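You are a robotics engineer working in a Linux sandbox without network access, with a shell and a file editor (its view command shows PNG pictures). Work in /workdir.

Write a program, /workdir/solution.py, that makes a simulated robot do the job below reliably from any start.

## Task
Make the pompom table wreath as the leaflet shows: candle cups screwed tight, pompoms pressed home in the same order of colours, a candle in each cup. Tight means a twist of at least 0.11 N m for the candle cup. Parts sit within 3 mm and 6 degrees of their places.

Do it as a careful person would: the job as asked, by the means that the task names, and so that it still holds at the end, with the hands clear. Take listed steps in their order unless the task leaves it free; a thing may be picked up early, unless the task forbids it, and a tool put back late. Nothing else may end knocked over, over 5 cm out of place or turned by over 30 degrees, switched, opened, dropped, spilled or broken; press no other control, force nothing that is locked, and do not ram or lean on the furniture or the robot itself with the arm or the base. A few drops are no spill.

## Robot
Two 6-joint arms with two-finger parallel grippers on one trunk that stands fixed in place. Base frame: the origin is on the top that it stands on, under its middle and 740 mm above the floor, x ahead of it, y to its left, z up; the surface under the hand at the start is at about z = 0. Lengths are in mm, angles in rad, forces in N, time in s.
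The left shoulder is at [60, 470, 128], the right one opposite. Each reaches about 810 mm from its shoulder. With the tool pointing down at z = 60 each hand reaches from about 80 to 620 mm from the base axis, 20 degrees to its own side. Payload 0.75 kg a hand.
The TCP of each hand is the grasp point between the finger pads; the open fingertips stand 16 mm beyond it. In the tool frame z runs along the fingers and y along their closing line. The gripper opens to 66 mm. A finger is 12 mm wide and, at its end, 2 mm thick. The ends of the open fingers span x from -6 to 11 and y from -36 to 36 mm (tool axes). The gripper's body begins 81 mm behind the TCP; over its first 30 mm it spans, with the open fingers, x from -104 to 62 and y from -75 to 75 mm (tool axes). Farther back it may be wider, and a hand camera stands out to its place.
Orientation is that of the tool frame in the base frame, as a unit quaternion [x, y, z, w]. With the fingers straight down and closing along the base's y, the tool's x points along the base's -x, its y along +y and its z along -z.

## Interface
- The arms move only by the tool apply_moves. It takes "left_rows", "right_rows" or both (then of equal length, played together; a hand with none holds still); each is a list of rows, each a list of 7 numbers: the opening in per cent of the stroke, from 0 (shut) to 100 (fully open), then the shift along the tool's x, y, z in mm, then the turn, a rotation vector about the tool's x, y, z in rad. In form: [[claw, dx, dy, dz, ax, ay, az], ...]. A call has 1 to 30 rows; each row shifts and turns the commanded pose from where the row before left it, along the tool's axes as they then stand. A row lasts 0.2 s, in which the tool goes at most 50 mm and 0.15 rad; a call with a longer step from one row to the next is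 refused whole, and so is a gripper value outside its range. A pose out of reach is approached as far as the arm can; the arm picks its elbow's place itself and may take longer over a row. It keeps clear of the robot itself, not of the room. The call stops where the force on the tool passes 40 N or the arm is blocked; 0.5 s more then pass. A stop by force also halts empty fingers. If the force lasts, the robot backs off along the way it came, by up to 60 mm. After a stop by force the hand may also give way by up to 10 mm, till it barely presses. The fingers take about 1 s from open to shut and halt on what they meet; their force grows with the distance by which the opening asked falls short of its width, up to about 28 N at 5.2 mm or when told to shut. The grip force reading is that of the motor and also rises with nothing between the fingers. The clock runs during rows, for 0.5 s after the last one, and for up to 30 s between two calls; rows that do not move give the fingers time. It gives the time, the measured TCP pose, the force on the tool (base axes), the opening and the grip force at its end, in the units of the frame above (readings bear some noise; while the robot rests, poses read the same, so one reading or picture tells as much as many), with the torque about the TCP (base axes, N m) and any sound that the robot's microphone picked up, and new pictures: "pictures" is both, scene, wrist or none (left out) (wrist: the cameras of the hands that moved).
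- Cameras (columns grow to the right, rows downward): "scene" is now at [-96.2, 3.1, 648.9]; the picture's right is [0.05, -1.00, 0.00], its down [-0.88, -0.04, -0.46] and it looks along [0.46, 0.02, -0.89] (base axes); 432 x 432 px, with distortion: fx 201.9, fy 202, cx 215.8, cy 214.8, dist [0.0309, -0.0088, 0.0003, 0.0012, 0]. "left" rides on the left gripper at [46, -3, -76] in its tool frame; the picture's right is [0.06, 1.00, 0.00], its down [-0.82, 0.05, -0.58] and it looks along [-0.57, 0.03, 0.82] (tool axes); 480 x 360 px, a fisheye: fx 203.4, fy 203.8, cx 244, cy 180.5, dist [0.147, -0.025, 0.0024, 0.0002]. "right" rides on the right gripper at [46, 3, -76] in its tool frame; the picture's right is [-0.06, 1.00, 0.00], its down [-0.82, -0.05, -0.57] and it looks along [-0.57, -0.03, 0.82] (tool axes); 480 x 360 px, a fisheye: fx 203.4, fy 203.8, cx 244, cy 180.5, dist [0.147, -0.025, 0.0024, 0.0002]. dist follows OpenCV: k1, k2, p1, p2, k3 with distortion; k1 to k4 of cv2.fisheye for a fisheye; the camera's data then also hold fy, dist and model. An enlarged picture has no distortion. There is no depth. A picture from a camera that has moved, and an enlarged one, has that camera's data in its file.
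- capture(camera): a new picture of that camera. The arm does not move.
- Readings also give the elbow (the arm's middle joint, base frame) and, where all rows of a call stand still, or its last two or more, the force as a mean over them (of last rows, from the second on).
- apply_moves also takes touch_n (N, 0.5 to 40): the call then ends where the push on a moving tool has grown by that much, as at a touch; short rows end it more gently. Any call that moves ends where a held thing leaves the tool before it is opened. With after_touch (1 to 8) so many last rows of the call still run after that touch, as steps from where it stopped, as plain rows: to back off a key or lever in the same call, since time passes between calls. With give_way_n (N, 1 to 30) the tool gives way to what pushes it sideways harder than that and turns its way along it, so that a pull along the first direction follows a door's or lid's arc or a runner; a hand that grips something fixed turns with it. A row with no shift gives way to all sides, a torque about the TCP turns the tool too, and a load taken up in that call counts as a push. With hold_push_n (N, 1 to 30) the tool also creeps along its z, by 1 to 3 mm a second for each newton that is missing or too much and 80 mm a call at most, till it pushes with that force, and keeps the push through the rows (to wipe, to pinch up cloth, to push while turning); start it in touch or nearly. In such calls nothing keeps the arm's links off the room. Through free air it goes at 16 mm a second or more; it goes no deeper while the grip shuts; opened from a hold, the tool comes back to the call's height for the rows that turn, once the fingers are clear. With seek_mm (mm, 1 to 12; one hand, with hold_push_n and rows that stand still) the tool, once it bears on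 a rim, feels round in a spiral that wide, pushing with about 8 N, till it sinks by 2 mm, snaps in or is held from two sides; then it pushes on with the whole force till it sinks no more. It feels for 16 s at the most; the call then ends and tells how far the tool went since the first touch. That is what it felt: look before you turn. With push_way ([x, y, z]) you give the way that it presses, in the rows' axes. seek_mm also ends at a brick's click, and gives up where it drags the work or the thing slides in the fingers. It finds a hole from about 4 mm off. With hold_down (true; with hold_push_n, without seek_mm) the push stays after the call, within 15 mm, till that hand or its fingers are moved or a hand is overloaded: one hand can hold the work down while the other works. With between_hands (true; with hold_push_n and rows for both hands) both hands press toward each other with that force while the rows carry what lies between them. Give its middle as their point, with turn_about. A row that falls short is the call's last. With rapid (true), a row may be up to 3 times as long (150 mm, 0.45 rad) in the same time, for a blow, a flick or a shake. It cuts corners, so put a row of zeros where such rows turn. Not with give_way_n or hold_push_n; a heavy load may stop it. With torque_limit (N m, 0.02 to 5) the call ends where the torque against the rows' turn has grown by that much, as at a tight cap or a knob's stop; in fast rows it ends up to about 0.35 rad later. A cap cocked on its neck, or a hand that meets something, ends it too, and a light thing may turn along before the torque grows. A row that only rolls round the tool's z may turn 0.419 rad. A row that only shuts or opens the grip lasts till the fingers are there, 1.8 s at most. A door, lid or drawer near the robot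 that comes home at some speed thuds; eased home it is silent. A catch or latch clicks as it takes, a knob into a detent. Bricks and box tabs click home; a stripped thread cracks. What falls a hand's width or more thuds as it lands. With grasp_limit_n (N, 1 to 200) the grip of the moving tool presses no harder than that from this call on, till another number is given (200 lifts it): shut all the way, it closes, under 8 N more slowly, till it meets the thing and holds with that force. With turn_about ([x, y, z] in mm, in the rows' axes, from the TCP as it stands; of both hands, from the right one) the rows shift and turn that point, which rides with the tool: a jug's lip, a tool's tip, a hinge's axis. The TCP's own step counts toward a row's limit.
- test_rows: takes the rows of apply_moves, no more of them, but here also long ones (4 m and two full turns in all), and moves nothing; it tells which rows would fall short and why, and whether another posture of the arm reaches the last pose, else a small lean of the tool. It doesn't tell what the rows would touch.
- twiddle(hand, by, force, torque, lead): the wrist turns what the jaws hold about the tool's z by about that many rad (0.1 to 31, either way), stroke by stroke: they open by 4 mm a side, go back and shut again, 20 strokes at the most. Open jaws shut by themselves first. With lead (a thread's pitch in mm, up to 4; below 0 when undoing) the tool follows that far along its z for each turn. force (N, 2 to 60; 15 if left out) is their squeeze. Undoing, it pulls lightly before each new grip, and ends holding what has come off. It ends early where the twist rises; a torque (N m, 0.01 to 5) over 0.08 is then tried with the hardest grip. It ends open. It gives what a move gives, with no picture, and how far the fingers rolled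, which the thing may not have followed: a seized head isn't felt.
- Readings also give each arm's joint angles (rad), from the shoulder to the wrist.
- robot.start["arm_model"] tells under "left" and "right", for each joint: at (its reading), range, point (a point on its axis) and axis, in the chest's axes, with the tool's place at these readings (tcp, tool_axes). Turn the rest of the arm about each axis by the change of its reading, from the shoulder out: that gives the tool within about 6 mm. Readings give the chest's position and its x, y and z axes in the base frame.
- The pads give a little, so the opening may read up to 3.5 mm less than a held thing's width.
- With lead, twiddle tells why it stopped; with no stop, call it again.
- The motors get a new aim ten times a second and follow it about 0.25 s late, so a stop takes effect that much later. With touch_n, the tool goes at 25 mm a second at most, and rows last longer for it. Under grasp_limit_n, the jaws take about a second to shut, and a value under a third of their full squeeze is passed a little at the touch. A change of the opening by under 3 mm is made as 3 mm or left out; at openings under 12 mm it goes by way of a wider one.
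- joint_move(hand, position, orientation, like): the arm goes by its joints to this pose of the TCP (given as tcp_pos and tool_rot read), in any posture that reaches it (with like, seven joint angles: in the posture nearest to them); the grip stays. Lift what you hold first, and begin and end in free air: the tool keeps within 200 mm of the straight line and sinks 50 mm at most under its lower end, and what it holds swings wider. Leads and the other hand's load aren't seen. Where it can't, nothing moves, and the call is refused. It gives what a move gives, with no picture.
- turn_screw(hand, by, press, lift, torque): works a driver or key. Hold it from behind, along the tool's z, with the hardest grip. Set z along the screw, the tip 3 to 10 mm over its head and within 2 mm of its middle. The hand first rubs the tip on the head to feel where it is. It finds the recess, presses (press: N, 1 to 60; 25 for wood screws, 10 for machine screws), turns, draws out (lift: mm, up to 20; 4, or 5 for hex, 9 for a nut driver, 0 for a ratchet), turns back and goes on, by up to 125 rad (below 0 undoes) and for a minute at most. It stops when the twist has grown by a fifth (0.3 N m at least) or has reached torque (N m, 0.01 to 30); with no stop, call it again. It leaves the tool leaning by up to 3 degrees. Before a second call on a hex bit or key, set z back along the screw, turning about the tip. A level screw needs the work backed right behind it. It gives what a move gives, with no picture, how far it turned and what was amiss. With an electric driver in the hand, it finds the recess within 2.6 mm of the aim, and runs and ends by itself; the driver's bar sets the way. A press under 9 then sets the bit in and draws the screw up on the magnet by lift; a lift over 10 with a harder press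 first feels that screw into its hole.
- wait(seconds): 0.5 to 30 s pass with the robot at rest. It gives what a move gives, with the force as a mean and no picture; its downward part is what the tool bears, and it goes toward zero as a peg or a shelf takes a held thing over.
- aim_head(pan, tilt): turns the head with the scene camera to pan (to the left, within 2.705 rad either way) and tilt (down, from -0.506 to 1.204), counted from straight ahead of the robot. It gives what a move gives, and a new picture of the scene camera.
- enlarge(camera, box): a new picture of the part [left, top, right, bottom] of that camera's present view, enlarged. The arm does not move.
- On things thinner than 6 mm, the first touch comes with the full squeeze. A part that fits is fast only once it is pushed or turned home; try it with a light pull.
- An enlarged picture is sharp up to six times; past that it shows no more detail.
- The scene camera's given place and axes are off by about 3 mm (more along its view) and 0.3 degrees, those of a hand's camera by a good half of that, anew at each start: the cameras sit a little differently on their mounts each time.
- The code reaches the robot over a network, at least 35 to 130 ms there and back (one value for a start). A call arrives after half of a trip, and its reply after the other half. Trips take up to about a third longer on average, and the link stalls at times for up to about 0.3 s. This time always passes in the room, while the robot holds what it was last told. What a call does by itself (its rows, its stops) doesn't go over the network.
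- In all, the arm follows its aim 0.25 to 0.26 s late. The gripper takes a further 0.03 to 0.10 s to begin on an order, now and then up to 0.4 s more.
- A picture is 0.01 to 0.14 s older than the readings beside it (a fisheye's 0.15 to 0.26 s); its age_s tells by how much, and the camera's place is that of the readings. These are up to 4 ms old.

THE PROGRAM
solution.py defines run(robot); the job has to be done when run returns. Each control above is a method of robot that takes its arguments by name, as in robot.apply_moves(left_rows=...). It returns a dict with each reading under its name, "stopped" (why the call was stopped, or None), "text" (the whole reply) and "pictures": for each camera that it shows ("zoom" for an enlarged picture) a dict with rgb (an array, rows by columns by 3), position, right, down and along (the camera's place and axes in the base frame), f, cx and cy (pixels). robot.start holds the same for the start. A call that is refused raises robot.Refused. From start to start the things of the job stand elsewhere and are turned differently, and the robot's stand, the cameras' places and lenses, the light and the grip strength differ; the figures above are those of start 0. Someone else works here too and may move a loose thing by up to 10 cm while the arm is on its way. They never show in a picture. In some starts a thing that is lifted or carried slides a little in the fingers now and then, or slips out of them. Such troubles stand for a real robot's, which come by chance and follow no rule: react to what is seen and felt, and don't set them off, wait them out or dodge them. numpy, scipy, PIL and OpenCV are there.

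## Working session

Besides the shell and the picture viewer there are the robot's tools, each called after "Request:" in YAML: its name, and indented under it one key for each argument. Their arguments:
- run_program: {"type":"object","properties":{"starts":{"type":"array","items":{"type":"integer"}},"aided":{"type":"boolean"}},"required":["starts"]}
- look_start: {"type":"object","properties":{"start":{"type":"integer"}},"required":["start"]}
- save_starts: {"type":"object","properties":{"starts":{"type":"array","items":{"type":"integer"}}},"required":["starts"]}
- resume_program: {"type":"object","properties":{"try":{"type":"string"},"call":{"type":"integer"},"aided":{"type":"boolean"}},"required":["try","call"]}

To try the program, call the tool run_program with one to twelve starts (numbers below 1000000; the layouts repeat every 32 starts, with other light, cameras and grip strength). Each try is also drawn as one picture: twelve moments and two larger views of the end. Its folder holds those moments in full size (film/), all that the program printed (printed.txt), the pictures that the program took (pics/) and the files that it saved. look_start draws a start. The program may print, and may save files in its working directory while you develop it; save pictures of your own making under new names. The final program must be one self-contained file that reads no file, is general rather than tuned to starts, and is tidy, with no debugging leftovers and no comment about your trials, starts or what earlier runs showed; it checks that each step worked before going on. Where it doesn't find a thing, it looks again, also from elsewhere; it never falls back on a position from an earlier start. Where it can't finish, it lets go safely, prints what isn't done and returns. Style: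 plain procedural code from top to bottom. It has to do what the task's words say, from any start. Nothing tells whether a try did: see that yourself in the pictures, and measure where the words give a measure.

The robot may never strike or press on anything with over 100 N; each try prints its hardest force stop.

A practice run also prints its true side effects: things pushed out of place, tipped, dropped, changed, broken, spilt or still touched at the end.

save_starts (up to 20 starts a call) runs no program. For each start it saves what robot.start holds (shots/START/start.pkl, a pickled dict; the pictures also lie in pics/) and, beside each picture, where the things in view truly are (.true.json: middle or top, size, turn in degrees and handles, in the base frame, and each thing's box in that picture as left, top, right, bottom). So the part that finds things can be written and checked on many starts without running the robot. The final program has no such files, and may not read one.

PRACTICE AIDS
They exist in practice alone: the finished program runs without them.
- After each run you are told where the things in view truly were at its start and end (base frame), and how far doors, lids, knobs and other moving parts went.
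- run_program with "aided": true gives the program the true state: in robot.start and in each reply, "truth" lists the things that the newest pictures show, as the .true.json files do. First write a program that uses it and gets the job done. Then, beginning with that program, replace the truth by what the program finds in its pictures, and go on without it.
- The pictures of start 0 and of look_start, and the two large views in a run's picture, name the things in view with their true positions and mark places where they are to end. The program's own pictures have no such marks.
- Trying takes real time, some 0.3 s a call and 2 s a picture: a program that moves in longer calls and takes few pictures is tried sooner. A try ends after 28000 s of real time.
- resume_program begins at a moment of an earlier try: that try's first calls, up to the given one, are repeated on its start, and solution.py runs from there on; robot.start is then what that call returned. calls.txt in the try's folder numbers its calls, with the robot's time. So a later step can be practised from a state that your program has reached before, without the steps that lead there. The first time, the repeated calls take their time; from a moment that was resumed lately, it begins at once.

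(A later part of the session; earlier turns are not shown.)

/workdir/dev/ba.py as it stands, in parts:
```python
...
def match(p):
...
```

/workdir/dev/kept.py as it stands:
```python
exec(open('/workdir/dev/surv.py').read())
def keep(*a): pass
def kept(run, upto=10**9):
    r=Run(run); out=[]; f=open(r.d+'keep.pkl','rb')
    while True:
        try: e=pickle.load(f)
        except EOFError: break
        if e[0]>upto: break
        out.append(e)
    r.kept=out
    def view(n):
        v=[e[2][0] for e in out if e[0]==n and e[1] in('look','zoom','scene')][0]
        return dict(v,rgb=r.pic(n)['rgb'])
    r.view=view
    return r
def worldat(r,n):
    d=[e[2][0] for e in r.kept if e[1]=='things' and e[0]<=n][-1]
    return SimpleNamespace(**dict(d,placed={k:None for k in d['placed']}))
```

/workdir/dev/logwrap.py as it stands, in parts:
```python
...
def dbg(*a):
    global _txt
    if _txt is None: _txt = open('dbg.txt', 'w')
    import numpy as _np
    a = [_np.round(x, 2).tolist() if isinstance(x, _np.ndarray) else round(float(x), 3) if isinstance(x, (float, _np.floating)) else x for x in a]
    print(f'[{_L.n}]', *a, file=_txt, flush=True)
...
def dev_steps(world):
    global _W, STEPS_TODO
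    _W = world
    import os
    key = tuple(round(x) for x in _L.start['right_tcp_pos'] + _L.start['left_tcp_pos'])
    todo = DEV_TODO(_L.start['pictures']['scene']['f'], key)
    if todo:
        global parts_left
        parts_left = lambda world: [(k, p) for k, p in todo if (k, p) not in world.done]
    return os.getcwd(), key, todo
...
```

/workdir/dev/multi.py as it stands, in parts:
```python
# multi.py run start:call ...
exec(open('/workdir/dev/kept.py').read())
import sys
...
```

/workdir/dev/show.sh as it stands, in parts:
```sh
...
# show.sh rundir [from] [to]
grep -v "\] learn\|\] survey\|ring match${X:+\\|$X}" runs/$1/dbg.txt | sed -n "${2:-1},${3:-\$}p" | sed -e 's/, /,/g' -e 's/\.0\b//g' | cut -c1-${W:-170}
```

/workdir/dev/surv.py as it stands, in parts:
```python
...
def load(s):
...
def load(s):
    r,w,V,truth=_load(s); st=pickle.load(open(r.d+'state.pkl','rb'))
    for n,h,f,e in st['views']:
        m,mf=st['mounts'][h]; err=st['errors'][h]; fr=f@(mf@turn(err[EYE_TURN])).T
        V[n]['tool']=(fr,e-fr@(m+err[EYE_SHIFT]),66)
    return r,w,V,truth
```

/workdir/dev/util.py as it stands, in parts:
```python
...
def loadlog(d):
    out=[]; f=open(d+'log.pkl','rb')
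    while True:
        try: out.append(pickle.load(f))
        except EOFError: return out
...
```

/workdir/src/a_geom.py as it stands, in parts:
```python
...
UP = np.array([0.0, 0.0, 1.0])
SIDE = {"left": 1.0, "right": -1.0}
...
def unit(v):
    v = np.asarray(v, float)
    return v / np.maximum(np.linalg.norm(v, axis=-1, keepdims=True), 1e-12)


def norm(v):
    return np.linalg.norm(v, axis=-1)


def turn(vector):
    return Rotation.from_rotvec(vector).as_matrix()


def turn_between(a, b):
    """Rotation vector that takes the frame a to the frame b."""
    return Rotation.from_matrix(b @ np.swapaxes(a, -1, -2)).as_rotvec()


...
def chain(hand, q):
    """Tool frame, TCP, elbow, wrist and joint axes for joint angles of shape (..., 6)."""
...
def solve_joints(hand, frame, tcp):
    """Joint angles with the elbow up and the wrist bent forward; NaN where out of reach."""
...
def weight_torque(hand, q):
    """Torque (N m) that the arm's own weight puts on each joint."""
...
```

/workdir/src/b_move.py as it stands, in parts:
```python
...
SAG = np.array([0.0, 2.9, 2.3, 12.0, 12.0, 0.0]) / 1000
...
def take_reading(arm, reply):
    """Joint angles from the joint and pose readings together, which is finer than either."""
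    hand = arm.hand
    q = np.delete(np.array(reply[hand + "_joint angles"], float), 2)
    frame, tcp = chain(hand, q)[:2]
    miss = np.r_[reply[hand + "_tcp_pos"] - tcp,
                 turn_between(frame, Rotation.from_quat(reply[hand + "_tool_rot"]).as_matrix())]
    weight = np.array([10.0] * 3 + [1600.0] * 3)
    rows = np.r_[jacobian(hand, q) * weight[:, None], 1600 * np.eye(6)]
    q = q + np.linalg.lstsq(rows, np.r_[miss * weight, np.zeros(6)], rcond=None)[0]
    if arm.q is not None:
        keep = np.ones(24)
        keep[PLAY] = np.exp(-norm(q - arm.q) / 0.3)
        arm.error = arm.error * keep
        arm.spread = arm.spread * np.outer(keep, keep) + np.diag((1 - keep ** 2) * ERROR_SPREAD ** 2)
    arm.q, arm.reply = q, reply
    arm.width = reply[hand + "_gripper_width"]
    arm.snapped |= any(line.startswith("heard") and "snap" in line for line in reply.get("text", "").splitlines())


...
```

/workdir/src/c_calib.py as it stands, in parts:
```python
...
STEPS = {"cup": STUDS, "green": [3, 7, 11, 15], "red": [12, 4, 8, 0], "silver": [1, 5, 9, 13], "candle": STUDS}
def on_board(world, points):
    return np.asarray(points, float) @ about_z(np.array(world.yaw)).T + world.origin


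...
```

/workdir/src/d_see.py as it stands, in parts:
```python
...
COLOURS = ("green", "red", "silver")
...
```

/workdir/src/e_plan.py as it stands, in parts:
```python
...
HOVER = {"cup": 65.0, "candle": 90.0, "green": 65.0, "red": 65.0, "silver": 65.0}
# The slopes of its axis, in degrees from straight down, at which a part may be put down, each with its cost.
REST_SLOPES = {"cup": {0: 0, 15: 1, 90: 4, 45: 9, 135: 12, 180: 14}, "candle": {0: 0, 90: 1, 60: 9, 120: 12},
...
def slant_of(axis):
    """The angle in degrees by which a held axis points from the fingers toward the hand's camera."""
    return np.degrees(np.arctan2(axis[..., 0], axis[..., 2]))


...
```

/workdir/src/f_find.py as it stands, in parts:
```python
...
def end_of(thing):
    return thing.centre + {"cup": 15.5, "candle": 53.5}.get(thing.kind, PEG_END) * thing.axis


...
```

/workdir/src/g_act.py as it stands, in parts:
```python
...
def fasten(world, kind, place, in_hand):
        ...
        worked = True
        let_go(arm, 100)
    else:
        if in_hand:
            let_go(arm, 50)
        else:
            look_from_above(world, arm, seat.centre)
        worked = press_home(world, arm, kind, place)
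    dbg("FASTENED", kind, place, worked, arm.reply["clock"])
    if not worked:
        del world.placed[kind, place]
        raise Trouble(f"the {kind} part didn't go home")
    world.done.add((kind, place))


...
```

View /workdir/v/m.png

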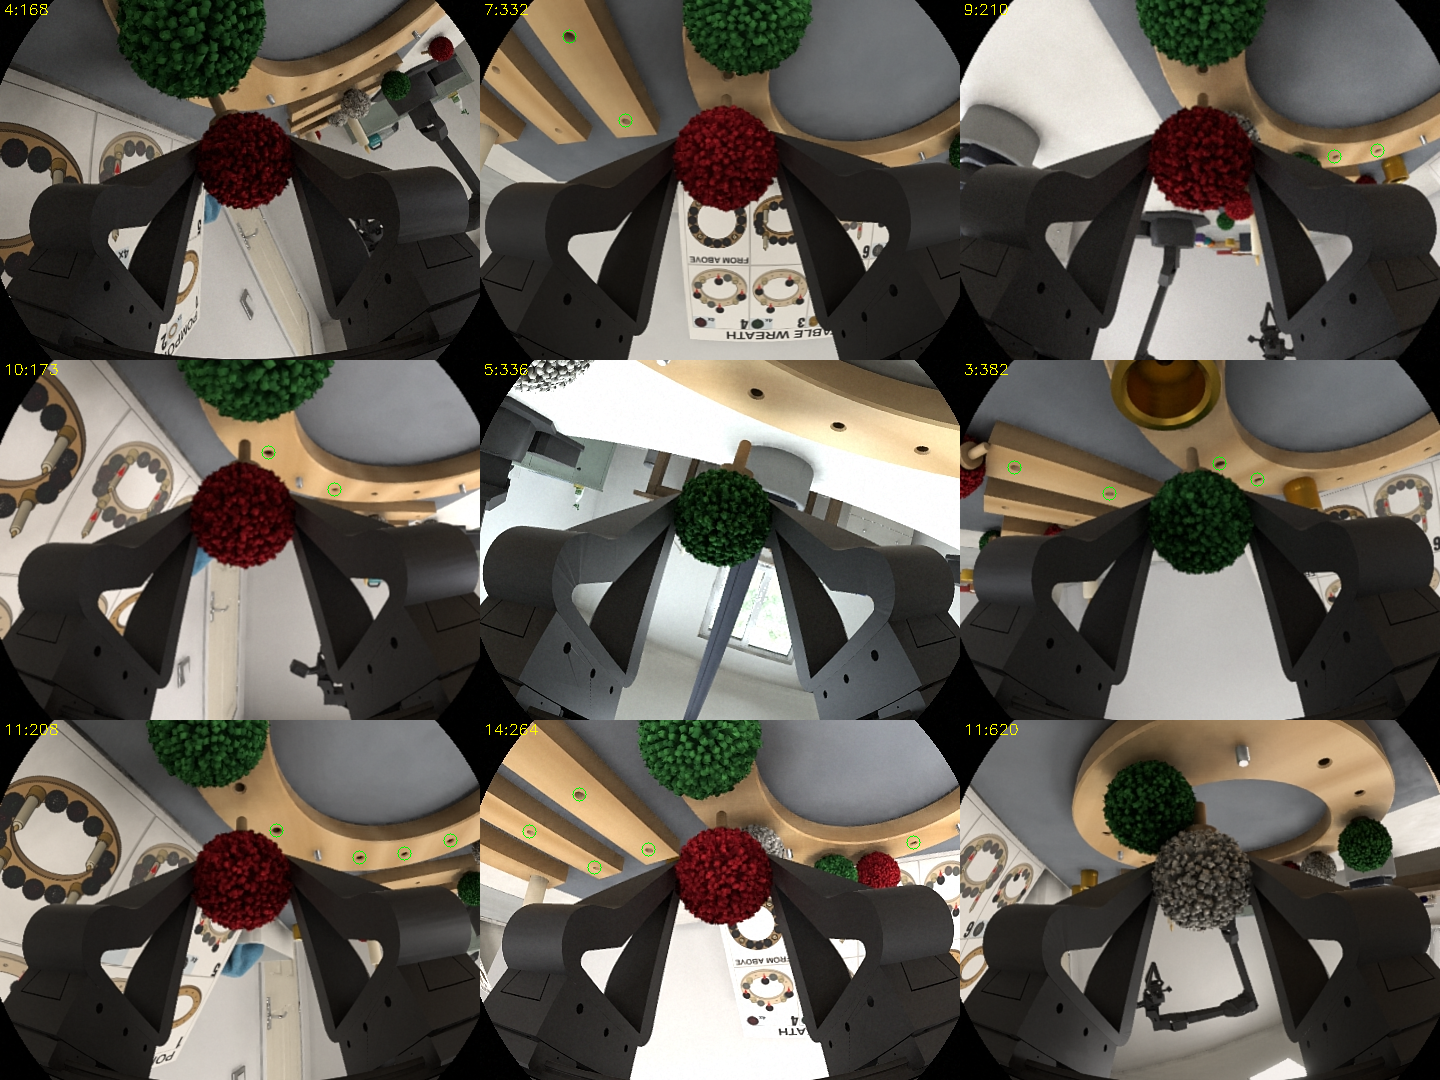

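```bash
cd /workdir; cat > dev/inhand.py <<'EOF'
exec(open('/workdir/dev/kept.py').read())
import sys,re
run=sys.argv[1]; rows=[]
for d in sorted(glob.glob(f'/workdir/runs/{run}_start*')):
    r=kept(d); s=d.split('start')[-1]
    cy=max(t['centre'][1] for t in r.by[0][3]['truth'] if 'battery' in t['name'])-365
    w=worldat(r,10**9); txt=open(d+'/dbg.txt').read().splitlines()
    for k,e in enumerate(r.kept):
        if e[1]!='load': continue
        th,prior=e[2]; fr,tcp,_=r.kept[k-1][2][0]['tool']; eye=fr.T@(r.kept[k-1][2][0]['eye']-tcp)
        c,a=fr.T@(th.centre-tcp),fr.T@th.axis
        nx=[x for x in r.kept[k+1:k+3] if x[1]=='look' and x[0]<e[0]+6]
        if not nx or len(nx[0][2][0]['holes'])<3: continue
        n=nx[0][0]; f2,t2,_=nx[0][2][0]['tool']
        name='pompom' if th.kind in COLOURS else th.kind
        tr=[t for t in r.by[n][3]['truth'] if name in t['name']]
        if not tr: continue
        P=lambda t:on_board(w,np.array(t['centre'])-[384,cy,0])
        t=min(tr,key=lambda t:norm(P(t)-t2))
        if norm(P(t)-t2)>30: continue
        T=np.radians(t['tilt']); az=np.radians(t['yaw']+90)
        ct=P(t)+(8*UP if name=='pompom' else 0)
        err=f2.T@(t2+f2@c-ct); sight=unit(c-eye)
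        feel=[l for l in txt if re.match(r'\[(\d+)\] feel',l) and n<int(l[1:l.index(']')])<n+9]
        first=re.findall(r'-?[\d.]+',feel[0])[1:4] if feel else ''
        rows.append((th.kind,s,n,slant_of(a),a[1],err@sight,err@np.cross([0,1,0],sight),err[1],t['tilt'],len(feel),first, norm(c-eye)))
import collections
seen=set()
for kind in STEPS:
    R=[x for x in rows if x[0]==kind]
    if not R: continue
    print(kind,len(R),'along sight',np.mean([x[5] for x in R]).round(2),np.std([x[5] for x in R]).round(2),'across',np.mean([x[6] for x in R]).round(2),np.std([x[6] for x in R]).round(2),'y',np.mean([x[7] for x in R]).round(2),np.std([x[7] for x in R]).round(2))
    print('  ',' '.join(f'{x[1]}:{x[2]}(s{x[3]:.0f} e{x[5]:.1f} T{x[8]} f{x[9]})' for x in R if x[9]))
EOF
python3 dev/inhand.py 016
```

```text
cup 15 along sight 0.48 0.52 across -1.02 0.46 y 0.37 0.52
   0:90(s-2 e0.3 T0 f1) 0:363(s-2 e1.6 T0 f4) 0:377(s-2 e1.1 T0 f4) 0:411(s-1 e-0.4 T0 f1) 0:456(s-1 e-0.3 T1 f1) 12:66(s-2 e1.0 T1 f2) 12:115(s0 e0.7 T2 f1) 12:164(s-2 e0.6 T1 f2) 12:224(s-2 e0.8 T0 f1) 27:115(s-0 e0.5 T1 f1) 27:161(s-1 e-0.1 T0 f1) 3:76(s-2 e0.3 T0 f1) 3:138(s-1 e0.4 T0 f1) 3:190(s-1 e0.7 T0 f3) 3:238(s-1 e-0.0 T1 f1)
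green 28 along sight 0.97 0.63 across -1.18 0.4 y 0.21 0.51
   0:505(s30 e0.6 T0 f4) 10:70(s32 e0.6 T0 f1) 10:579(s30 e1.7 T0 f2) 11:66(s30 e0.6 T1 f2) 11:181(s30 e0.5 T0 f2) 11:677(s31 e0.7 T1 f3) 12:291(s32 e0.5 T1 f1) 12:363(s31 e0.9 T0 f1) 12:405(s42 e1.4 T0 f1) 14:120(s22 e0.4 T0 f4) 14:627(s54 e1.4 T1 f1) 16:65(s31 e0.8 T1 f1) 16:167(s32 e1.2 T1 f2) 16:335(s31 e1.3 T0 f2) 27:405(s32 e1.3 T0 f1) 27:455(s30 e0.9 T1 f1) 3:369(s31 e0.2 T1 f4) 4:122(s31 e0.9 T0 f2) 5:201(s22 e-0.1 T1 f1) 7:65(s30 e-0.0 T1 f1) 7:288(s27 e1.0 T1 f2) 9:90(s23 e1.2 T1 f3) 9:173(s23 e0.2 T1 f4) 9:587(s47 e2.6 T1 f4) 9:601(s58 e2.2 T3 f1)
red 53 along sight 1.17 0.47 across -1.31 0.39 y 0.18 0.43
   10:95(s30 e1.4 T0 f2) 11:95(s30 e1.5 T0 f2) 12:433(s29 e0.5 T1 f2) 12:464(s30 e1.2 T1 f4) 14:66(s44 e1.6 T0 f2) 14:150(s44 e1.7 T0 f2) 16:195(s32 e1.1 T1 f4) 16:224(s27 e0.5 T0 f4) 16:281(s34 e1.6 T1 f2) 27:509(s31 e1.2 T0 f1) 4:576(s29 e1.3 T0 f2) 5:227(s22 e0.7 T0 f2) 7:93(s31 e3.4 T3 f4) 7:134(s46 e1.3 T1 f4) 7:146(s50 e0.9 T1 f1) 9:118(s23 e1.0 T1 f1)
```

```bash
cd /workdir; grep -h "\] in \|stands\|press\|FASTENED" runs/016_start{7,16,9}/dbg.txt | sed -e 's/, /,/g' | cut -c1-90 | awk '/\] in /{printf "\n"} {printf "%s ", $0}' | sed -e 's/\[[0-9]*\] //2g' -e 's/FASTENED/F/' | cut -c1-260
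```

```text
[70] in [-0.53,-1.83,-7.82] stands 1.0 [2.17,1.23,0.17] False TRUE(-45,-109,47 T0/25) press [-0.7,-0.2,-0.37] [-0.5,0.0,15.6] True press [-0.7,-0.2,-0.37] [-0.5,0.0,15.6] True F green 11 True 102.6 
[101] in [2.51,-3.53,-6.88] stands 0.0 [0.0,0.0,0.0] False  F red 8 False 148.8 
[151] in [0.24,0.15,-12.53] stands 1.0 [1.39,-1.35,1.28] False TRUE(-118,0,47 T0/205) press [-0.24,0.42,0.25] [1.5,3.7,16.4] True press [-0.24,0.42,0.25] [1.5,3.7,16.4] True F red 8 True 226.1 
[180] in [0.02,-1.77,-11.93] stands 0.957 [0.83,-1.53,2.94] False  press [0.04,0.03,0.63] [-0.1,1.6,14.9] True press [0.04,0.03,0.63] [-0.1,1.6,14.9] True F silver 9 True 270.4 
[207] in [0.77,-1.73,-8.07] stands 1.0 [0.88,2.46,-0.05] False TRUE(109,-45,47 T0/80) press [0.44,-0.2,-0.22] [-1.8,-0.5,12.4] True press [0.44,-0.2,-0.22] [-1.8,-0.5,12.4] True F green 15 True 310.4 
[235] in [-1.56,0.26,-8.13] stands 1.0 [-0.08,-0.73,1.61] False TRUE(117,0,47 T0/101) press [-0.19,-0.16,0.22] [-0.1,-2.2,14.1] True press [-0.19,-0.16,0.22] [-0.1,-2.2,14.1] True F red 0 True 369.9 
[264] in [-1.51,-1.4,-13.08] stands 0.985 [1.03,-0.73,3.55] False  press [-0.45,0.28,-0.15] [-0.5,0.6,15.0] True press [-0.45,0.28,-0.15] [-0.5,0.6,15.0] True F silver 13 True 419.9 
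[294] in [-1.14,0.48,-7.53] stands 1.0 [2.09,0.46,0.34] False TRUE(45,107,47 T0/184) press [0.54,-0.38,-0.1] [3.0,-2.6,14.3] True press [0.54,-0.38,-0.1] [3.0,-2.6,14.3] True F green 3 True 471.6 
[69] in [-0.6,1.3,-12.68] stands 1.0 [1.96,0.41,0.11] False TRUE(44,110,47 T0/209) press [0.58,-0.84,1.18] [1.5,-1.4,15.7] True press [0.58,-0.84,1.18] [1.5,-1.4,15.7] True F green 3 True 99.7 
[97] in [0.5,0.67,-11.49] stands 1.0 [-0.45,-0.56,1.91] False TRUE(0,-118,47 T0/207) press [1.27,0.05,1.18] [-0.5,-2.4,15.8] True press [1.27,0.05,1.18] [-0.5,-2.4,15.8] True F red 12 True 144.7 
[125] in [-1.1,1.06,-11.14] stands 0.903 [-1.04,0.51,5.27] False  press [1.15,0.02,1.09] [3.2,-3.6,16.0] True press [1.15,0.02,1.09] [3.2,-3.6,16.0] True F silver 1 True 185.5 
[173] in [-0.47,-0.21,-12.8] stands 1.0 [-0.56,2.5,-0.21] False TRUE(-110,44,47 T0/12) press [1.38,-0.55,1.17] [-0.3,-1.3,14.7] True press [1.38,-0.55,1.17] [-0.3,-1.3,14.7] True F green 7 True 244.9 
[231] in [4.17,-0.0,-7.18] stands 0.951 [7.19,7.38,-1.04] False TRUE(-2,122,48 T59/260) F red 4 False 339.2 
[287] in [0.1,1.09,-12.89] stands 1.0 [-0.9,0.57,2.13] False TRUE(-3,118,47 T0/256) press [-0.45,-2.6,1.39] [-0.7,-1.0,15.9] True press [-0.45,-2.6,1.39] [-0.7,-1.0,15.9] True F red 4 True 428.6 
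[313] in [0.32,-0.02,-11.85] stands 0.955 [-0.35,0.19,3.25] False  press [-0.14,-0.72,0.04] [0.4,-0.9,17.6] True press [-0.14,-0.72,0.04] [0.4,-0.9,17.6] True F silver 5 True 473.2 
[341] in [-1.14,-0.86,-13.21] stands 1.0 [2.02,0.02,0.19] False TRUE(-47,-111,47 T0/13) press [1.46,0.95,1.12] [1.3,0.3,17.7] True press [1.46,0.95,1.12] [1.3,0.3,17.7] True F green 11 True 515.2 
[387] in [0.33,-0.98,-12.04] stands 1.0 [0.2,-1.2,2.21] False TRUE(-121,-4,47 T0/-2) press [-0.13,-0.55,1.16] [0.2,2.6,16.3] True press [-0.13,-0.55,1.16] [0.2,2.6,16.3] True F red 8 True 581.3 
[450] in [0.59,-0.55,-11.7] stands 0.924 [0.07,0.63,2.37] False  press [2.46,0.07,1.27] [0.0,-1.3,17.4] True press [2.46,0.07,1.27] [0.0,-1.3,17.4] True F silver 9 True 667.4 
[69] in [-1.07,0.47,-10.68] stands 0.984 [-1.13,-0.75,3.65] False  press [-0.31,-0.22,-0.02] [2.2,-2.3,13.5] True press [-0.31,-0.22,-0.02] [2.2,-2.3,13.5] True F silver 5 True 102.9 
[95] in [-0.24,2.31,-10.68] stands 1.0 [2.19,-0.79,0.01] False TRUE(-109,47,47 T0/-15) press [-0.8,-0.51,-0.76] [-1.5,-0.8,16.4] True press [-0.8,-0.51,-0.76] [-1.5,-0.8,16.4] True F green 7 True 143.2 
[122] in [0.13,0.27,-12.76] stands 1.0 [1.52,0.1,0.94] False TRUE(1,119,47 T0/-4) press [-0.96,-0.52,-0.88] [0.9,-0.8,12.7] True press [-0.96,-0.52,-0.88] [0.9,-0.8,12.7] True F red 4 True 182.4 
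[151] in [1.4,-1.37,-8.51] stands 0.985 [0.03,0.07,3.83] False  press [1.23,0.98,1.46] [1.5,1.3,14.6] True press [1.23,0.98,1.46] [1.5,1.3,14.6] True F silver 9 True 226.7 
[180] in [-2.62,-0.03,-13.32] stands 1.0 [2.45,0.78,-1.05] False TRUE(-51,-108,47 T0/14) press [0.44,0.66,1.0] [1.0,0.5,16.1] True press [0.44,0.66,1.0] [1.0,0.5,16.1] True F green 11 True 271.5 
[566] in [-0.06,0.68,-11.99] stands 0.984 [-0.72,0.24,3.48] False  press [0.82,2.76,0.93] [0.9,0.5,14.3] True press [0.82,2.76,0.93] [0.9,0.5,14.3] True F silver 13 True 621.7 
[606] in [0.94,0.62,-9.62] stands 1.0 [3.38,-0.86,0.75] False TRUE(105,-48,47 T0/228) press [1.65,2.7,1.13] [2.0,2.0,13.7] True press [1.65,2.7,1.13] [2.0,2.0,13.7] True F green 15 True 688.8 
```

```bash
cd /workdir; cat > dev/feel.py <<'EOF'
import glob,re,sys,numpy as np
run=sys.argv[1]; rows=[]
vec=lambda l:[np.array(eval(x)) for x in re.findall(r'\[[-\d., e]+,[-\d., e]+\]',l)]
for d in sorted(glob.glob(f'/workdir/runs/{run}_start*')):
    s=d.split('start')[-1]; cur=None
    for l in open(d+'/dbg.txt'):
        if '] DELIVER' in l: kind=l.split()[3]; hand=l.split()[2]
        elif ']   axis' in l: sl=float(l.split()[5])
        elif '] mouth' in l:
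            h=vec(l)[-1]; h=h/np.linalg.norm(h); M=np.array([[h[0],h[1],0],[-h[1],h[0],0],[0,0,1]]); cur=dict(s=s,n=l[1:l.index(']')],kind=kind,hand=hand,sl=sl,f=[],i=None); rows.append(cur)
        elif '] feel' in l: cur['f'].append(M@vec(l)[0])
        elif '] in ' in l: cur['i']=M@vec(l)[0]
F=lambda v:'(%.1f,%.1f,%.1f)'%tuple(v)
for k in ('cup','candle','green','red','silver'):
    R=[r for r in rows if r['kind']==k]
    good=[r['i'] for r in R if r['i'] is not None and (r['i'][2]<-9 or k=='cup')]
    if good: print(k,len(R),'first',sum(len(r['f'])==1 for r in R),'in mean',F(np.mean(good,0)),F(np.std(good,0)))
    if len(sys.argv)>2:
      for r in R:
        if len(r['f'])>1: print('  ',r['s'],r['n'],r['hand'][0],'s%.0f'%r['sl'],*map(F,r['f']),'IN',F(r['i']) if r['i'] is not None else None)
EOF
python3 dev/feel.py 016 v
```

```text
cup 17 first 12 in mean (-0.2,-0.1,-6.8) (0.5,0.9,0.4)
   0 363 l s-2 (-0.4,-0.4,-3.5) (1.2,1.5,-1.8) (1.7,1.1,-1.9) (-0.8,-0.3,-4.1) IN None
   0 377 l s-2 (0.4,1.3,-1.9) (1.3,1.2,-1.8) (-0.1,1.4,-1.9) (-0.0,1.7,-1.8) IN None
   12 66 l s-2 (-0.6,-0.7,-2.8) (-0.1,-2.0,-7.1) IN (-0.2,-1.9,-7.2)
   12 164 r s-2 (-1.0,2.4,-0.4) (0.3,0.7,-6.3) IN (0.2,0.7,-6.4)
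   3 190 r s-1 (-0.5,0.0,-2.8) (0.4,0.5,-2.1) (0.6,0.2,-4.5) IN (0.7,0.8,-7.3)
green 37 first 19 in mean (0.1,-0.6,-12.6) (1.2,0.7,1.1)
   0 505 l s30 (-0.6,1.5,0.6) (-0.6,-0.3,-0.1) (-2.0,-0.2,-0.7) (-0.7,-1.1,-1.9) IN None
   0 519 l s48 (1.1,1.8,1.2) (1.0,1.6,0.9) (1.0,1.9,0.8) (-0.7,1.1,0.1) IN None
   10 145 r s46 (-0.5,0.2,-0.5) (2.5,-2.0,-10.3) IN (1.0,-1.5,-12.3)
   10 579 l s30 (-0.8,0.3,-0.6) (0.4,0.1,-6.4) IN (0.3,0.3,-13.3)
   11 66 r s30 (-0.9,-0.0,-1.9) (0.4,-1.4,-5.6) IN (0.4,-1.3,-12.7)
   11 181 r s30 (-0.6,0.3,-1.5) (2.0,0.6,-7.5) IN (0.4,0.3,-12.8)
   11 677 l s31 (-0.2,1.1,0.5) (-0.6,-0.4,-1.8) (2.1,-1.3,-8.1) IN (1.7,-1.7,-11.6)
   14 120 r s22 (0.0,1.5,0.2) (0.8,0.1,-3.6) (2.2,-0.2,-4.5) (3.0,-0.7,-5.0) IN (1.4,-0.9,-8.1)
   14 212 r s30 (-0.8,-0.3,-1.7) (1.7,-0.3,-10.0) IN (1.4,-0.3,-13.5)
   16 167 r s32 (-0.2,0.1,-0.5) (0.7,-0.6,-6.5) IN (0.1,-0.5,-12.8)
   16 335 r s31 (-1.2,0.2,-1.6) (1.2,0.8,-5.6) IN (1.3,0.6,-13.2)
   3 369 r s31 (-0.2,-1.5,0.3) (-0.3,-1.3,0.3) (-1.8,-0.6,-0.5) (-2.4,0.2,-1.1) IN None
   4 122 r s31 (-0.5,-0.0,-0.9) (1.1,-0.5,-5.9) IN (1.5,-0.9,-12.6)
   7 288 l s27 (-0.6,0.3,-0.3) (2.5,-0.3,-6.0) IN (1.2,-0.2,-7.5)
   9 90 l s23 (-1.0,0.1,-1.6) (0.4,-0.0,-4.1) (1.5,-1.9,-5.5) IN (1.3,-1.9,-10.7)
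   9 173 r s23 (-1.3,-0.8,-1.9) (0.7,-0.2,-4.2) (1.6,-0.2,-4.4) (2.8,-0.2,-4.8) IN (2.6,-0.5,-13.3)
   9 587 r s47 (-1.7,-3.1,0.6) (-0.6,-1.8,0.2) (-1.7,-0.9,0.2) (-2.0,-0.4,-0.2) IN None
red 23 first 8 in mean (-0.1,-0.2,-12.1) (0.9,0.9,1.1)
   10 95 l s30 (-0.8,-0.5,-0.5) (1.2,-1.9,-6.2) IN (-0.3,-1.9,-7.7)
   11 95 l s30 (-1.7,0.2,-1.1) (1.3,-1.0,-6.5) IN (0.7,-1.2,-7.7)
   12 433 r s29 (-0.8,1.7,-0.3) (-0.8,0.1,-8.5) IN (-1.1,0.5,-13.3)
   12 464 l s30 (-0.1,0.7,0.1) (-1.2,0.8,-0.2) (-1.9,-0.4,-0.9) (-4.1,-1.2,-2.5) IN None
   14 66 r s44 (-0.7,-0.5,-0.2) (-0.5,2.1,-5.8) IN (-0.8,2.2,-12.8)
   14 150 r s44 (-0.4,-0.9,-0.6) (1.4,-0.3,-6.2) IN (-0.1,-0.3,-10.8)
   16 195 l s32 (0.1,1.8,0.5) (-2.9,-0.6,-0.8) (-2.1,-1.6,-1.8) (-1.0,-0.4,-3.8) IN None
   16 224 l s27 (-1.2,1.5,0.1) (-2.1,-1.9,-1.6) (-2.2,-2.3,-2.9) (-0.3,-0.2,-4.9) IN (-4.1,-0.4,-7.2)
   16 281 l s34 (-0.8,1.9,0.5) (-0.1,-1.1,-6.4) IN (-0.2,-1.1,-12.9)
   4 576 r s29 (-2.9,-2.4,0.5) (0.2,0.7,-6.6) IN (-0.0,0.6,-12.8)
   5 66 r s31 (-0.4,-1.0,-1.4) (1.1,-0.5,-1.8) (3.5,-0.7,-7.0) IN (2.2,-1.9,-9.5)
   5 227 l s22 (0.8,0.1,-3.8) (1.4,-0.1,-5.8) IN (0.6,-0.1,-10.8)
   7 93 l s31 (0.1,-0.8,-0.6) (-1.6,-0.7,-1.3) (-0.8,-0.8,-2.4) (1.1,-3.1,-4.6) IN (-2.6,-3.4,-6.9)
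   7 134 r s46 (-0.4,-1.3,0.3) (0.4,0.9,0.4) (0.5,1.8,0.4) (-0.3,2.0,0.3) IN None
silver 24 first 10 in mean (0.9,-0.4,-11.8) (0.6,0.5,0.8)
   10 536 r s53 (-0.1,1.9,-2.5) (0.6,0.2,-2.4) (1.5,0.4,-2.5) (3.4,0.6,-2.6) IN None
   10 549 r s53 (-1.4,1.6,0.7) (0.1,0.2,-10.0) IN (0.2,-0.1,-12.4)
   11 589 r s34 (0.2,0.9,-4.3) (1.9,-0.9,-4.5) (1.8,-0.5,-4.0) (1.5,-0.6,-3.6) IN None
   14 599 l s49 (0.1,-0.8,-0.4) (0.5,-0.7,-7.5) IN (0.5,-0.5,-13.2)
   4 501 l s28 (-1.6,-0.1,2.6) (0.9,-2.2,-7.7) IN (0.3,-2.2,-8.3)
   4 634 l s31 (-0.9,2.7,2.1) (0.3,-0.4,-4.2) (2.9,-0.8,-5.6) IN (2.4,-0.8,-7.8)
   5 94 l s28 (-3.6,-4.2,2.5) (-1.9,-4.9,-2.8) (-2.0,-4.6,-4.4) (-2.8,-4.2,-4.4) IN None
   5 175 l s42 (-1.5,0.7,1.9) (1.2,-0.3,-6.8) IN (1.3,-0.0,-8.3)
   5 272 l s24 (-0.0,-0.6,-3.6) (0.3,-0.7,-2.8) (0.9,-0.8,-3.9) (1.4,-0.8,-3.7) IN None
   5 305 l s34 (-0.5,1.0,0.4) (0.8,-0.8,-3.7) (0.5,-1.4,-4.7) IN (0.6,-1.1,-6.8)
   7 174 r s30 (1.1,-0.5,-4.0) (2.0,-0.6,-5.9) IN (1.7,-0.3,-11.9)
   7 259 r s38 (-0.6,-0.5,-2.5) (0.7,-2.2,-7.0) IN (0.5,-2.0,-13.1)
   9 145 r s27 (-1.9,0.6,1.2) (0.9,1.8,-6.7) IN (-0.5,1.9,-8.5)
   9 560 r s47 (-0.1,-3.1,1.6) (0.8,-0.2,-5.3) IN (0.3,-0.6,-12.0)
```

```bash
cd /workdir; cat > dev/land.py <<'EOF'
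exec(open('/workdir/dev/kept.py').read())
import sys,re
run=sys.argv[1]
vec=lambda l:[np.array(eval(x)) for x in re.findall(r'\[[-\d., e]+,[-\d., e]+\]',l)]
F=lambda v:'(%.1f,%.1f,%.1f)'%tuple(v)
A=[]
for d in sorted(glob.glob(f'/workdir/runs/{run}_start*')):
    r=kept(d); s=d.split('start')[-1]; first=False
    for l in open(d+'/dbg.txt'):
        if '] DELIVER' in l: kind=l.split()[3]; hand=l.split()[2]
        elif '] mouth' in l:
            n0=int(l[1:l.index(']')]); h=vec(l)[-1]; h=h/np.linalg.norm(h); M=np.array([[h[0],h[1],0],[-h[1],h[0],0],[0,0,1]]); first=True
        elif '] feel' in l and first:
            first=False; n1=int(l[1:l.index(']')]); f=vec(l)[0]
            k=max(i for i,e in enumerate(r.kept) if e[1]=='load' and e[0]<n0); th=r.kept[k][2][0]; fr,tcp,_=r.kept[k-1][2][0]['tool']
            end=fr.T@(end_of(th)-tcp)
            P=lambda n:np.array(r.by[n][3][hand+'_tcp_pos'])+Rotation.from_quat(r.by[n][3][hand+'_tool_rot']).as_matrix()@end
            seq=[M@(P(n)-P(n1)+f) for n in range(n0+1,n1+1)]
            A.append((kind,seq))
            if norm(seq[-1][:2])>1.5: print(s,n0,kind,hand[0],*map(F,seq), np.round(np.delete(r.by[n1][3][hand+'_joint angles'],2),1))
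for kinds in (('cup',),COLOURS):
    B=[q for k,q in A if k in kinds]
    for nm,i in(('straight',0),('tuned',-2),('landed',-1)): print(kinds[0],nm,F(np.mean([q[i] for q in B],0)),F(np.std([q[i] for q in B],0)))
    print(F(np.mean([q[-1]-q[-2] for q in B],0)),F(np.std([q[-1]-q[-2] for q in B],0)),np.bincount([len(q) for q in B]))
EOF
python3 dev/land.py 016
```

```text
0 505 green l (1.1,2.4,3.3) (1.6,-0.2,3.0) (-0.5,0.4,3.9) (-0.6,1.5,0.6) [ 0.8  0.4  1.7 -0.4  0.7  1. ]
0 519 green l (3.4,1.8,3.7) (2.5,0.6,4.3) (1.1,2.0,5.1) (1.1,1.8,1.2) [ 1.   0.4  1.8 -1.1  0.8  1.9]
10 536 silver r (-0.4,2.7,4.5) (-0.4,-0.1,3.8) (-0.1,1.9,-2.5) [ 0.5  0.8  1.1  0.9  1.5 -2.1]
10 549 silver r (-1.0,1.3,4.4) (-0.4,0.5,6.9) (-0.4,1.7,4.8) (-1.4,1.6,0.7) [ 0.5  0.9  1.   0.9  1.6 -1.5]
11 95 red l (-2.4,0.2,3.9) (-0.5,-0.2,3.0) (-1.7,0.2,-1.1) [ 1.3  0.4  1.7 -0.6  0.8  1. ]
11 139 silver r (0.2,0.2,4.2) (2.0,-0.8,-5.2) [ 1.   0.4  1.7  0.5  0.8 -1.1]
11 649 silver r (1.5,0.2,5.4) (1.4,0.1,5.1) (1.1,-0.2,4.5) (2.3,-0.4,-5.8) [ 0.6  0.6  1.4  0.7  1.5 -2.2]
12 164 cup r (-1.6,2.3,6.0) (0.8,1.7,4.1) (-0.2,0.1,3.9) (-1.0,2.4,-0.4) [ 1.1  0.6  1.2 -0.   1.3  0.7]
12 433 red r (-0.7,1.3,1.2) (0.6,-0.1,0.1) (-0.2,0.4,0.9) (-0.8,1.7,-0.3) [ 0.8  0.5  1.4  0.5  1.2 -1.7]
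14 94 silver r (-0.2,1.1,5.2) (0.7,0.0,4.8) (0.4,1.1,4.7) (1.5,-0.4,-5.3) [ 1.   0.4  1.7  0.6  0.8 -1.2]
14 186 silver r (0.2,-2.1,4.9) (0.7,-0.2,4.7) (2.2,-0.2,-5.4) [ 0.9  0.5  1.5 -0.4  0.8  1. ]
16 120 silver l (-1.5,0.9,6.5) (0.6,-0.7,4.4) (-0.2,0.9,4.3) (1.7,-1.1,-6.8) [ 0.8  0.7  1.2 -0.4  0.9  1. ]
16 195 red l (-0.5,1.0,3.9) (0.5,0.7,3.4) (0.1,1.8,0.5) [ 1.   0.3  1.9 -0.6  0.8  1.4]
16 224 red l (-1.7,2.1,3.7) (0.1,-0.2,2.7) (-1.2,1.5,0.1) [ 0.9  0.3  1.9 -0.5  0.7  1.2]
16 281 red l (0.6,1.2,4.0) (1.4,-0.5,3.1) (0.6,1.2,3.5) (-0.8,1.9,0.5) [ 1.   0.3  1.9 -0.7  0.8  1.5]
27 66 cup l (-0.0,0.3,5.0) (1.2,-0.7,3.6) (0.9,0.1,3.7) (0.4,-1.5,-6.7) [ 0.7  0.8  1.  -0.   1.4  0.5]
27 115 cup l (0.5,-0.1,1.7) (-1.0,-1.2,-6.7) [ 1.   0.4  1.6 -0.   1.1  0.9]
27 405 green r (-0.5,3.4,0.2) (-0.2,1.0,0.4) (-0.4,1.5,0.6) (-1.6,0.1,-8.9) [ 0.8  0.4  1.8  0.6  0.9 -1.6]
3 369 green r (0.7,-1.7,1.8) (-0.1,-0.7,1.6) (-0.2,-1.5,0.3) [ 1.1  0.3  1.9 -0.6  1.   1.7]
4 501 silver l (0.4,1.8,6.3) (1.7,-0.9,3.9) (0.6,-0.1,4.0) (-1.6,-0.1,2.6) [ 0.9  0.7  1.1 -0.4  1.1  1. ]
4 576 red r (-2.1,-3.4,4.6) (-0.2,-0.4,3.8) (-2.9,-2.4,0.5) [ 1.   0.3  1.8 -0.4  0.8  1.2]
4 634 silver l (-0.1,1.8,2.9) (1.8,-1.3,2.1) (0.0,1.3,3.0) (-0.9,2.7,2.1) [ 1.1  0.2  1.9 -0.6  0.7  1.3]
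5 94 silver l (-0.8,2.5,6.4) (-0.2,0.7,5.8) (-0.4,-0.3,5.4) (-3.6,-4.2,2.5) [ 0.9  0.7  1.1 -0.5  1.   0.9]
5 175 silver l (-1.6,-1.1,4.9) (-0.6,-0.6,3.8) (-1.5,0.7,1.9) [ 1.2  0.8  1.1 -0.9  1.3  1.3]
5 201 green l (-0.3,-1.5,4.9) (0.5,-0.3,4.5) (2.2,-0.4,-5.1) [ 0.9  0.3  1.8  0.3  0.8 -1. ]
7 65 green r (-0.5,-1.7,3.5) (1.3,0.8,2.3) (1.0,-0.5,2.7) (2.4,2.2,-6.4) [ 1.1  0.3  1.8 -0.6  0.7  1.3]
7 202 green r (-3.1,0.5,8.2) (2.7,-1.0,1.6) (0.7,-0.6,4.3) (2.7,0.7,-6.7) [ 0.7  0.7  1.1  0.4  0.8 -0.8]
7 231 red l (-0.7,0.2,7.7) (0.0,0.7,4.8) (-1.4,1.2,-7.8) [ 0.5  1.   0.9  1.2  1.3 -2.2]
9 145 silver r (-1.6,-1.3,4.4) (-0.1,1.5,2.8) (-0.1,-0.9,3.1) (-1.9,0.6,1.2) [ 1.3  0.3  1.7 -0.5  0.7  1. ]
9 173 green r (-1.6,-1.7,5.4) (-0.9,0.1,4.5) (-1.3,-0.8,-1.9) [ 1.1  0.3  1.7 -0.4  0.8  1.1]
9 560 silver r (-0.3,-3.2,7.2) (0.7,0.1,4.7) (0.5,-1.5,6.2) (-0.1,-3.1,1.6) [ 1.1  0.8  1.  -0.8  1.6  1.7]
9 587 green r (-1.3,-2.9,7.2) (1.0,-0.1,1.9) (-1.1,-0.9,5.6) (-1.7,-3.1,0.6) [ 1.1  0.8  1.1 -0.9  1.   1.2]
cup straight (-0.2,0.4,2.9) (0.9,0.9,1.6)
cup tuned (0.2,0.0,2.7) (0.6,0.5,1.2)
cup landed (-0.4,0.1,-5.3) (0.5,0.9,2.0)
(-0.6,0.0,-8.0) (0.5,1.0,2.5) [0 0 7 3 7]
green straight (-0.5,0.4,4.4) (1.1,1.5,2.1)
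green tuned (0.0,0.1,3.6) (0.6,0.8,1.5)
green landed (-0.2,-0.1,-3.2) (1.1,1.1,3.4)
(-0.2,-0.2,-6.8) (1.1,1.1,3.2) [ 0  0  7 24 51]
```

```bash
cd /workdir; cat > dev/fric.py <<'EOF'
exec(open('/workdir/dev/kept.py').read())
import sys
D=[]
for d in sorted(glob.glob(f'/workdir/runs/016_start*')):
    s=int(d.split('start')[-1]); log=loadlog(d+'/'); aim={}; q={}; 
    arms={h:SimpleNamespace(hand=h,q=None,snapped=False) for h in SIDE}
    def rd(h,rep):
        a=arms[h]; a.q=None; take_reading(a,rep); return a.q
    for k,(n,name,kw,rep,t) in enumerate(log):
        if 'refused' in rep or 'left_joint angles' not in rep: continue
        if name=='joint_move':
            aim[kw['hand']]=(Rotation.from_quat(kw['orientation']).as_matrix(),np.array(kw['position']))
        if name=='apply_moves':
            h='left' if 'left_rows' in kw else 'right'; fr,p=aim[h]; F=[fr];P=[p]
            for row in kw[h+'_rows']:
                p=p+fr@row[1:4]; fr=fr@turn(row[4:]); F.append(fr); P.append(p)
            qa=solve_joints(h,np.array(F),np.array(P)); qn=rd(h,rep)
            if rep['stopped']: aim[h]=chain(h,qn)[:2]
            else:
                aim[h]=(fr,p)
                nxt=log[k+1] if k+1<len(log) else None
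                qw=rd(h,nxt[3]) if nxt and nxt[1]=='wait' else None
                D.append(dict(s=s,n=n,h=h,qa=qa,q0=q[h],q=qn,qw=qw,tau=weight_torque(h,qn),z=p[2],rows=len(F)-1,w=rep[h+'_gripper_width']))
        for h in SIDE: q[h]=rd(h,rep)
pickle.dump(D,open('/workdir/fric.pkl','wb')); print(len(D))
EOF
python3 dev/fric.py; cat > t7.py <<'EOF'
import pickle,numpy as np
np.set_printoptions(precision=2,suppress=True,linewidth=170)
D=[d for d in pickle.load(open('fric.pkl','rb')) if d['z']>75 and d['rows']>=3 and np.isfinite(d['qa']).all() and abs(d['qa'][-1]-d['q']).max()<0.08]
print(len(D))
for j in range(6):
    R=[d for d in D if abs(d['q'][j]-d['q0'][j])>0.02 and len(set(np.sign(np.diff(d['qa'][-4:,j]))))==1]
    y=np.array([d['q'][j]-d['qa'][-1,j] for d in R])*1000; sg=np.array([np.sign(d['qa'][-1,j]-d['qa'][-2,j]) for d in R]); tau=np.array([d['tau'][j] for d in R]); v=np.array([abs(d['qa'][-1,j]-d['qa'][-3,j]) for d in R])
    X=np.c_[np.ones(len(R)),tau,-sg,-sg*abs(tau),-sg*v*10]
    c=np.linalg.lstsq(X,y,rcond=None)[0]; res=y-X@c
    cur=y-([0,2.9,2.3,12,12,0][j]*tau-[4,12.5,5,2.5,3.5,4.5][j]*sg)
    print('joint',j,len(R),'coef',c,'rms now',np.sqrt((cur**2).mean()).round(2),'global',res.std().round(2),'tau',tau.mean().round(2),tau.std().round(2))
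    key=np.array([d['s']*2+(d['h']=='left') for d in R]); rr=[];C=[]
    for k in set(key):
        m=key==k
        if m.sum()>12:
            Xm=X[m][:,[0,2]]; cc=np.linalg.lstsq(Xm,res[m],rcond=None)[0]; rr+=list(res[m]-Xm@cc); C.append(cc)
    print('     per arm',np.std(rr).round(2),'spread of offset, friction',np.std(C,0))
    W=np.array([(d['qw'][j]-d['q'][j])*np.sign(d['qa'][-1,j]-d['qa'][-2,j]) for d in R if d['qw'] is not None])*1000; print('     creep in wait',W.mean().round(2),W.std().round(2))
EOF
python3 t7.py
```

```text
3482
1752
joint 0 804 coef [0.44 0.   4.76 0.   1.79] rms now 3.9 global 3.54 tau 0.0 0.0
     per arm 3.04 spread of offset, friction [1.51 0.96]
     creep in wait 0.34 0.6
joint 1 1505 coef [1.54 2.85 2.43 1.38 2.26] rms now 5.16 global 4.44 tau 5.85 2.0
     per arm 4.06 spread of offset, friction [1.75 0.63]
     creep in wait 0.71 0.72
joint 2 1550 coef [19.86 -3.11 -0.58  2.14  3.52] rms now 8.83 global 7.94 tau 3.51 0.33
     per arm 6.99 spread of offset, friction [3.43 1.28]
     creep in wait 1.15 1.93
joint 3 1128 coef [ 0.39 12.22  0.82  2.27  5.31] rms now 3.91 global 3.66 tau -0.01 0.24
     per arm 3.45 spread of offset, friction [1.13 0.74]
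     creep in wait 0.58 1.21
joint 4 1521 coef [-0.08 12.36  1.25  0.34  3.68] rms now 6.4 global 6.25 tau 0.01 0.19
     per arm 5.09 spread of offset, friction [3.39 0.77]
     creep in wait 0.76 1.79
joint 5 1361 coef [-0.99 -0.    5.5   0.    1.31] rms now 6.33 global 5.96 tau 0.0 0.0
     per arm 5.29 spread of offset, friction [2.39 1.52]
     creep in wait 0.72 1.42
```

```bash
cd /workdir; cat > t7.py <<'EOF'
import pickle,numpy as np
np.set_printoptions(precision=0,suppress=True,linewidth=170)
D=pickle.load(open('fric.pkl','rb'))
for d in D:
    if d['s']==9 and (574<d['n']<606):
        y=(d['q']-d['qa'][-1])*1000-np.array([0,2.9,2.3,12,12,0])*d['tau']
        print(d['n'],d['h'][0],d['rows'],int(d['z']),'res',y,'last',(d['qa'][-1]-d['qa'][max(-3,-len(d['qa']))])*1000,'moved',(d['q']-d['q0'])*1000, '' if d['qw'] is None else (d['qw']-d['q'])*1000)
EOF
python3 t7.py
```

```text
575 r 21 91 res [ -4.  -2. -14.   4.   9.  -1.] last [ 0. 92.  1.  0.  1.  0.] moved [  298.  -689.  1283.  -380.   107. -1575.] [-0.  1. -0. -0.  1.  0.]
579 r 6 25 res [ -5.  -3. -15.   8.  14. -10.] last [  1.  37.  10.  -8. -40.  29.] moved [   4.  208.   68.  -26. -231.  160.] 
580 r 1 25 res [ -2.  -3. -13.   4.  13.  -2.] last [0. 0. 0. 0. 0. 0.] moved [ 3.  0.  2. -4. -2.  8.] 
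581 r 5 58 res [-0. 10. -1.  2.  5. -2.] last [  0. -20.  -6.   3.  21. -15.] moved [ -0. -98. -27.  23. 104. -75.] 
582 r 4 95 res [ 0.  9. -1.  2.  6.  2.] last [  0. -32. -15.   3.  39. -26.] moved [   0. -109.  -48.   18.  134.  -84.] 
583 r 18 149 res [-11. -10.   4.   0.   4. -13.] last [ 10.  14. -32.   2.   0.  88.] moved [ 227.  339. -744.   40.   15. 2005.] 
585 r 9 111 res [ 7. -9. -5.  7. 13. -4.] last [-38.  51. -56. -37. -42. -45.] moved [-371.  520. -568. -367. -404. -462.] [-0.  2. -3. -1. -0. -2.]
588 r 5 89 res [  7. -11. -16.   2.   5. -12.] last [-1.  4.  7. -5. -8. 11.] moved [ -1.  16.  24. -22. -34.  41.] 
589 r 2 89 res [ 6. -7. -7.  0.  3. -4.] last [  0.   4. -11.  11.  15. -14.] moved [-1.  8. -2.  9. 13. -6.] 
590 r 2 99 res [  3.   2.  -7.   3.   7. -13.] last [ 3. -9. -8. -8. -3.  8.] moved [ 0. -0. -8. -5.  2.  0.] 
591 r 6 72 res [  6. -17. -30. -15.   7. -11.] last [-0.  7.  3. 10.  1.  0.] moved [ -1.   5.   7.  -4. -19.  18.] 
592 r 13 72 res [ -3. -20. -27. -10.   4. -12.] last [ 0. 31.  3. 11.  0.  0.] moved [-1. -3.  4.  4.  3. -1.] 
593 r 13 72 res [ -5. -18. -27. -15.   3. -10.] last [-0. 31.  3. 12.  0.  0.] moved [-1.  1. -0. -5. -1.  2.] 
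594 r 13 72 res [ -5. -15. -32. -16.   8. -14.] last [ 0. 31.  3. 13.  0.  0.] moved [ 0.  4. -5. -1.  5. -4.] 
595 r 7 131 res [ -1.  26. -16.  11.   7. -14.] last [ 0. -4. -5.  4.  6. -8.] moved [ -1. -20. -57.  42.  53. -79.] 
596 r 4 155 res [ -0.  28. -17.   2.   8.  -7.] last [ -0.  -7. -15.   7.  14. -18.] moved [ -0.  -8. -64.  28.  55. -66.] 
597 r 7 152 res [ -6.  16. -56.  -6.  32.  -9.] last [ 10.   5. -43.  74.  84.  -3.] moved [  75.   62. -379.  537.  656.  -34.] 
599 r 8 107 res [  3.  -1. -40.  11.   8. -26.] last [ -2.  21.  16. -90. -45.  44.] moved [ -16.  185.   94. -726. -363.  338.] [-0.  0.  1. -1. -2.  0.]
602 r 6 89 res [ -6.  -0. -41.   7.   8. -22.] last [ 1.  2.  9. -2. -4. 10.] moved [ -0.  19.  22.  -8. -19.  41.] 
603 r 2 90 res [  1.  -1. -23.   1.   6. -12.] last [ -7.  12. -36.  20.  23. -34.] moved [ -0.  11. -19.  14.  21. -25.] 
604 r 2 93 res [  3.  -2. -25.   4.   5. -15.] last [ -2.   6. -21.   1.  12.   0.] moved [ -0.   5. -23.   4.  11.  -2.] 
605 r 6 70 res [ -8.  -1. -38.  -8.   9. -22.] last [ 0.  7.  3. 13. -1. -0.] moved [ -2.   2.  54.  -7. -38.  36.] 
```

```bash
cd /workdir; sed -n 592,593p runs/016_start9/calls.txt | cut -c1-400; cat > t7.py <<'EOF'
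exec(open('/workdir/dev/kept.py').read())
np.set_printoptions(precision=0,suppress=True,linewidth=170)
D=pickle.load(open('fric.pkl','rb'))
import sys
for s,h in((9,'right'),(12,'left')):
  o=[]
  for d in D:
    if d['s']==s and d['h']==h and d['z']>75 and abs(d['q']-d['q0'])[1:5].min()>0.02:
        sg=np.sign(d['qa'][-1]-d['qa'][-3 if len(d['qa'])>2 else -2]); q=d['q']-SAG*d['tau']+sg*np.array([4,9,6,2.5,3,5])/1000
        f1,p1=chain(h,q)[:2]; f0,p0=chain(h,d['qa'][-1])[:2]
        o.append(f"{d['n']}:{p1-p0}{turn_between(f0,f1)*1000}".replace('.','').replace('  ',' ').replace('[ ','['))
  print(s,h,*o[::2])
EOF
python3 t7.py
```

```text
592 653.5 s apply_moves
593 656.8 s apply_moves
9 right 24:[1 -1 3][6 -5 -2] 30:[-1 0 1][-3 -2 3] 36:[0 0 1][0 -3 1] 140:[-1 -0 -1][-4 5 4] 143:[1 0 -0][-0 3 -3] 160:[-1 1 -1][-3 -1 2] 168:[-1 2 -1][-4 4 5] 182:[1 -2 -2][-3 5 -3] 189:[-1 -0 1][2 -4 -0] 365:[-0 -1 -1][-5 2 -3] 367:[-1 0 2][-0 -4 3] 374:[-2 1 1][-1 -1 1] 402:[3 -0 -3][-12  1 -4] 425:[1 1 3][5 -4 -3] 431:[1 0 -3][-5 -4 0] 454:[1 -1 3][2 -1 -5] 460:[1 0 -3][-14  2 -1] 483:[2 0 4][0 -1 -5] 489:[2 1 -2][-13  1 -3] 512:[2 -1 3][3 -4 -7] 518:[1 0 -2][-14  3 -1] 541:[-0 -1 1][-5 5 6] 555:[-0 -2 0][-1 2 -5] 558:[2 1 3][5 2 -4] 575:[-0 -0 1][-6  1 -16] 597:[2 2 4][-2 -1 -1] 611:[1 3 2][4 -3 4]
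12 left 40:[0 1 0][2 -6 5] 46:[-0 1 -1][4 2 1] 104:[2 1 -2][-3 2 -6] 261:[-1 1 -2][1 -1 -2] 289:[-1 1 -4][-3 0 -5] 304:[-1 1 -6][3 4 1] 319:[-1 2 -4][1 3 -4] 331:[-1 2 -1][-2 0 3] 342:[-1 3 -4][4 3 -2] 349:[-2 0 -4][1 8 -4] 458:[-3 -1 -5][-1 8 -8] 460:[-1 2 -2][3 4 -2] 465:[-2 -0 -3][-2 0 -1] 473:[-1 3 -5][1 3 4] 476:[-2 1 -4][-4 5 -3] 487:[-2 2 -4][0 3 0] 491:[-3 0 -4][2 3 1]
```

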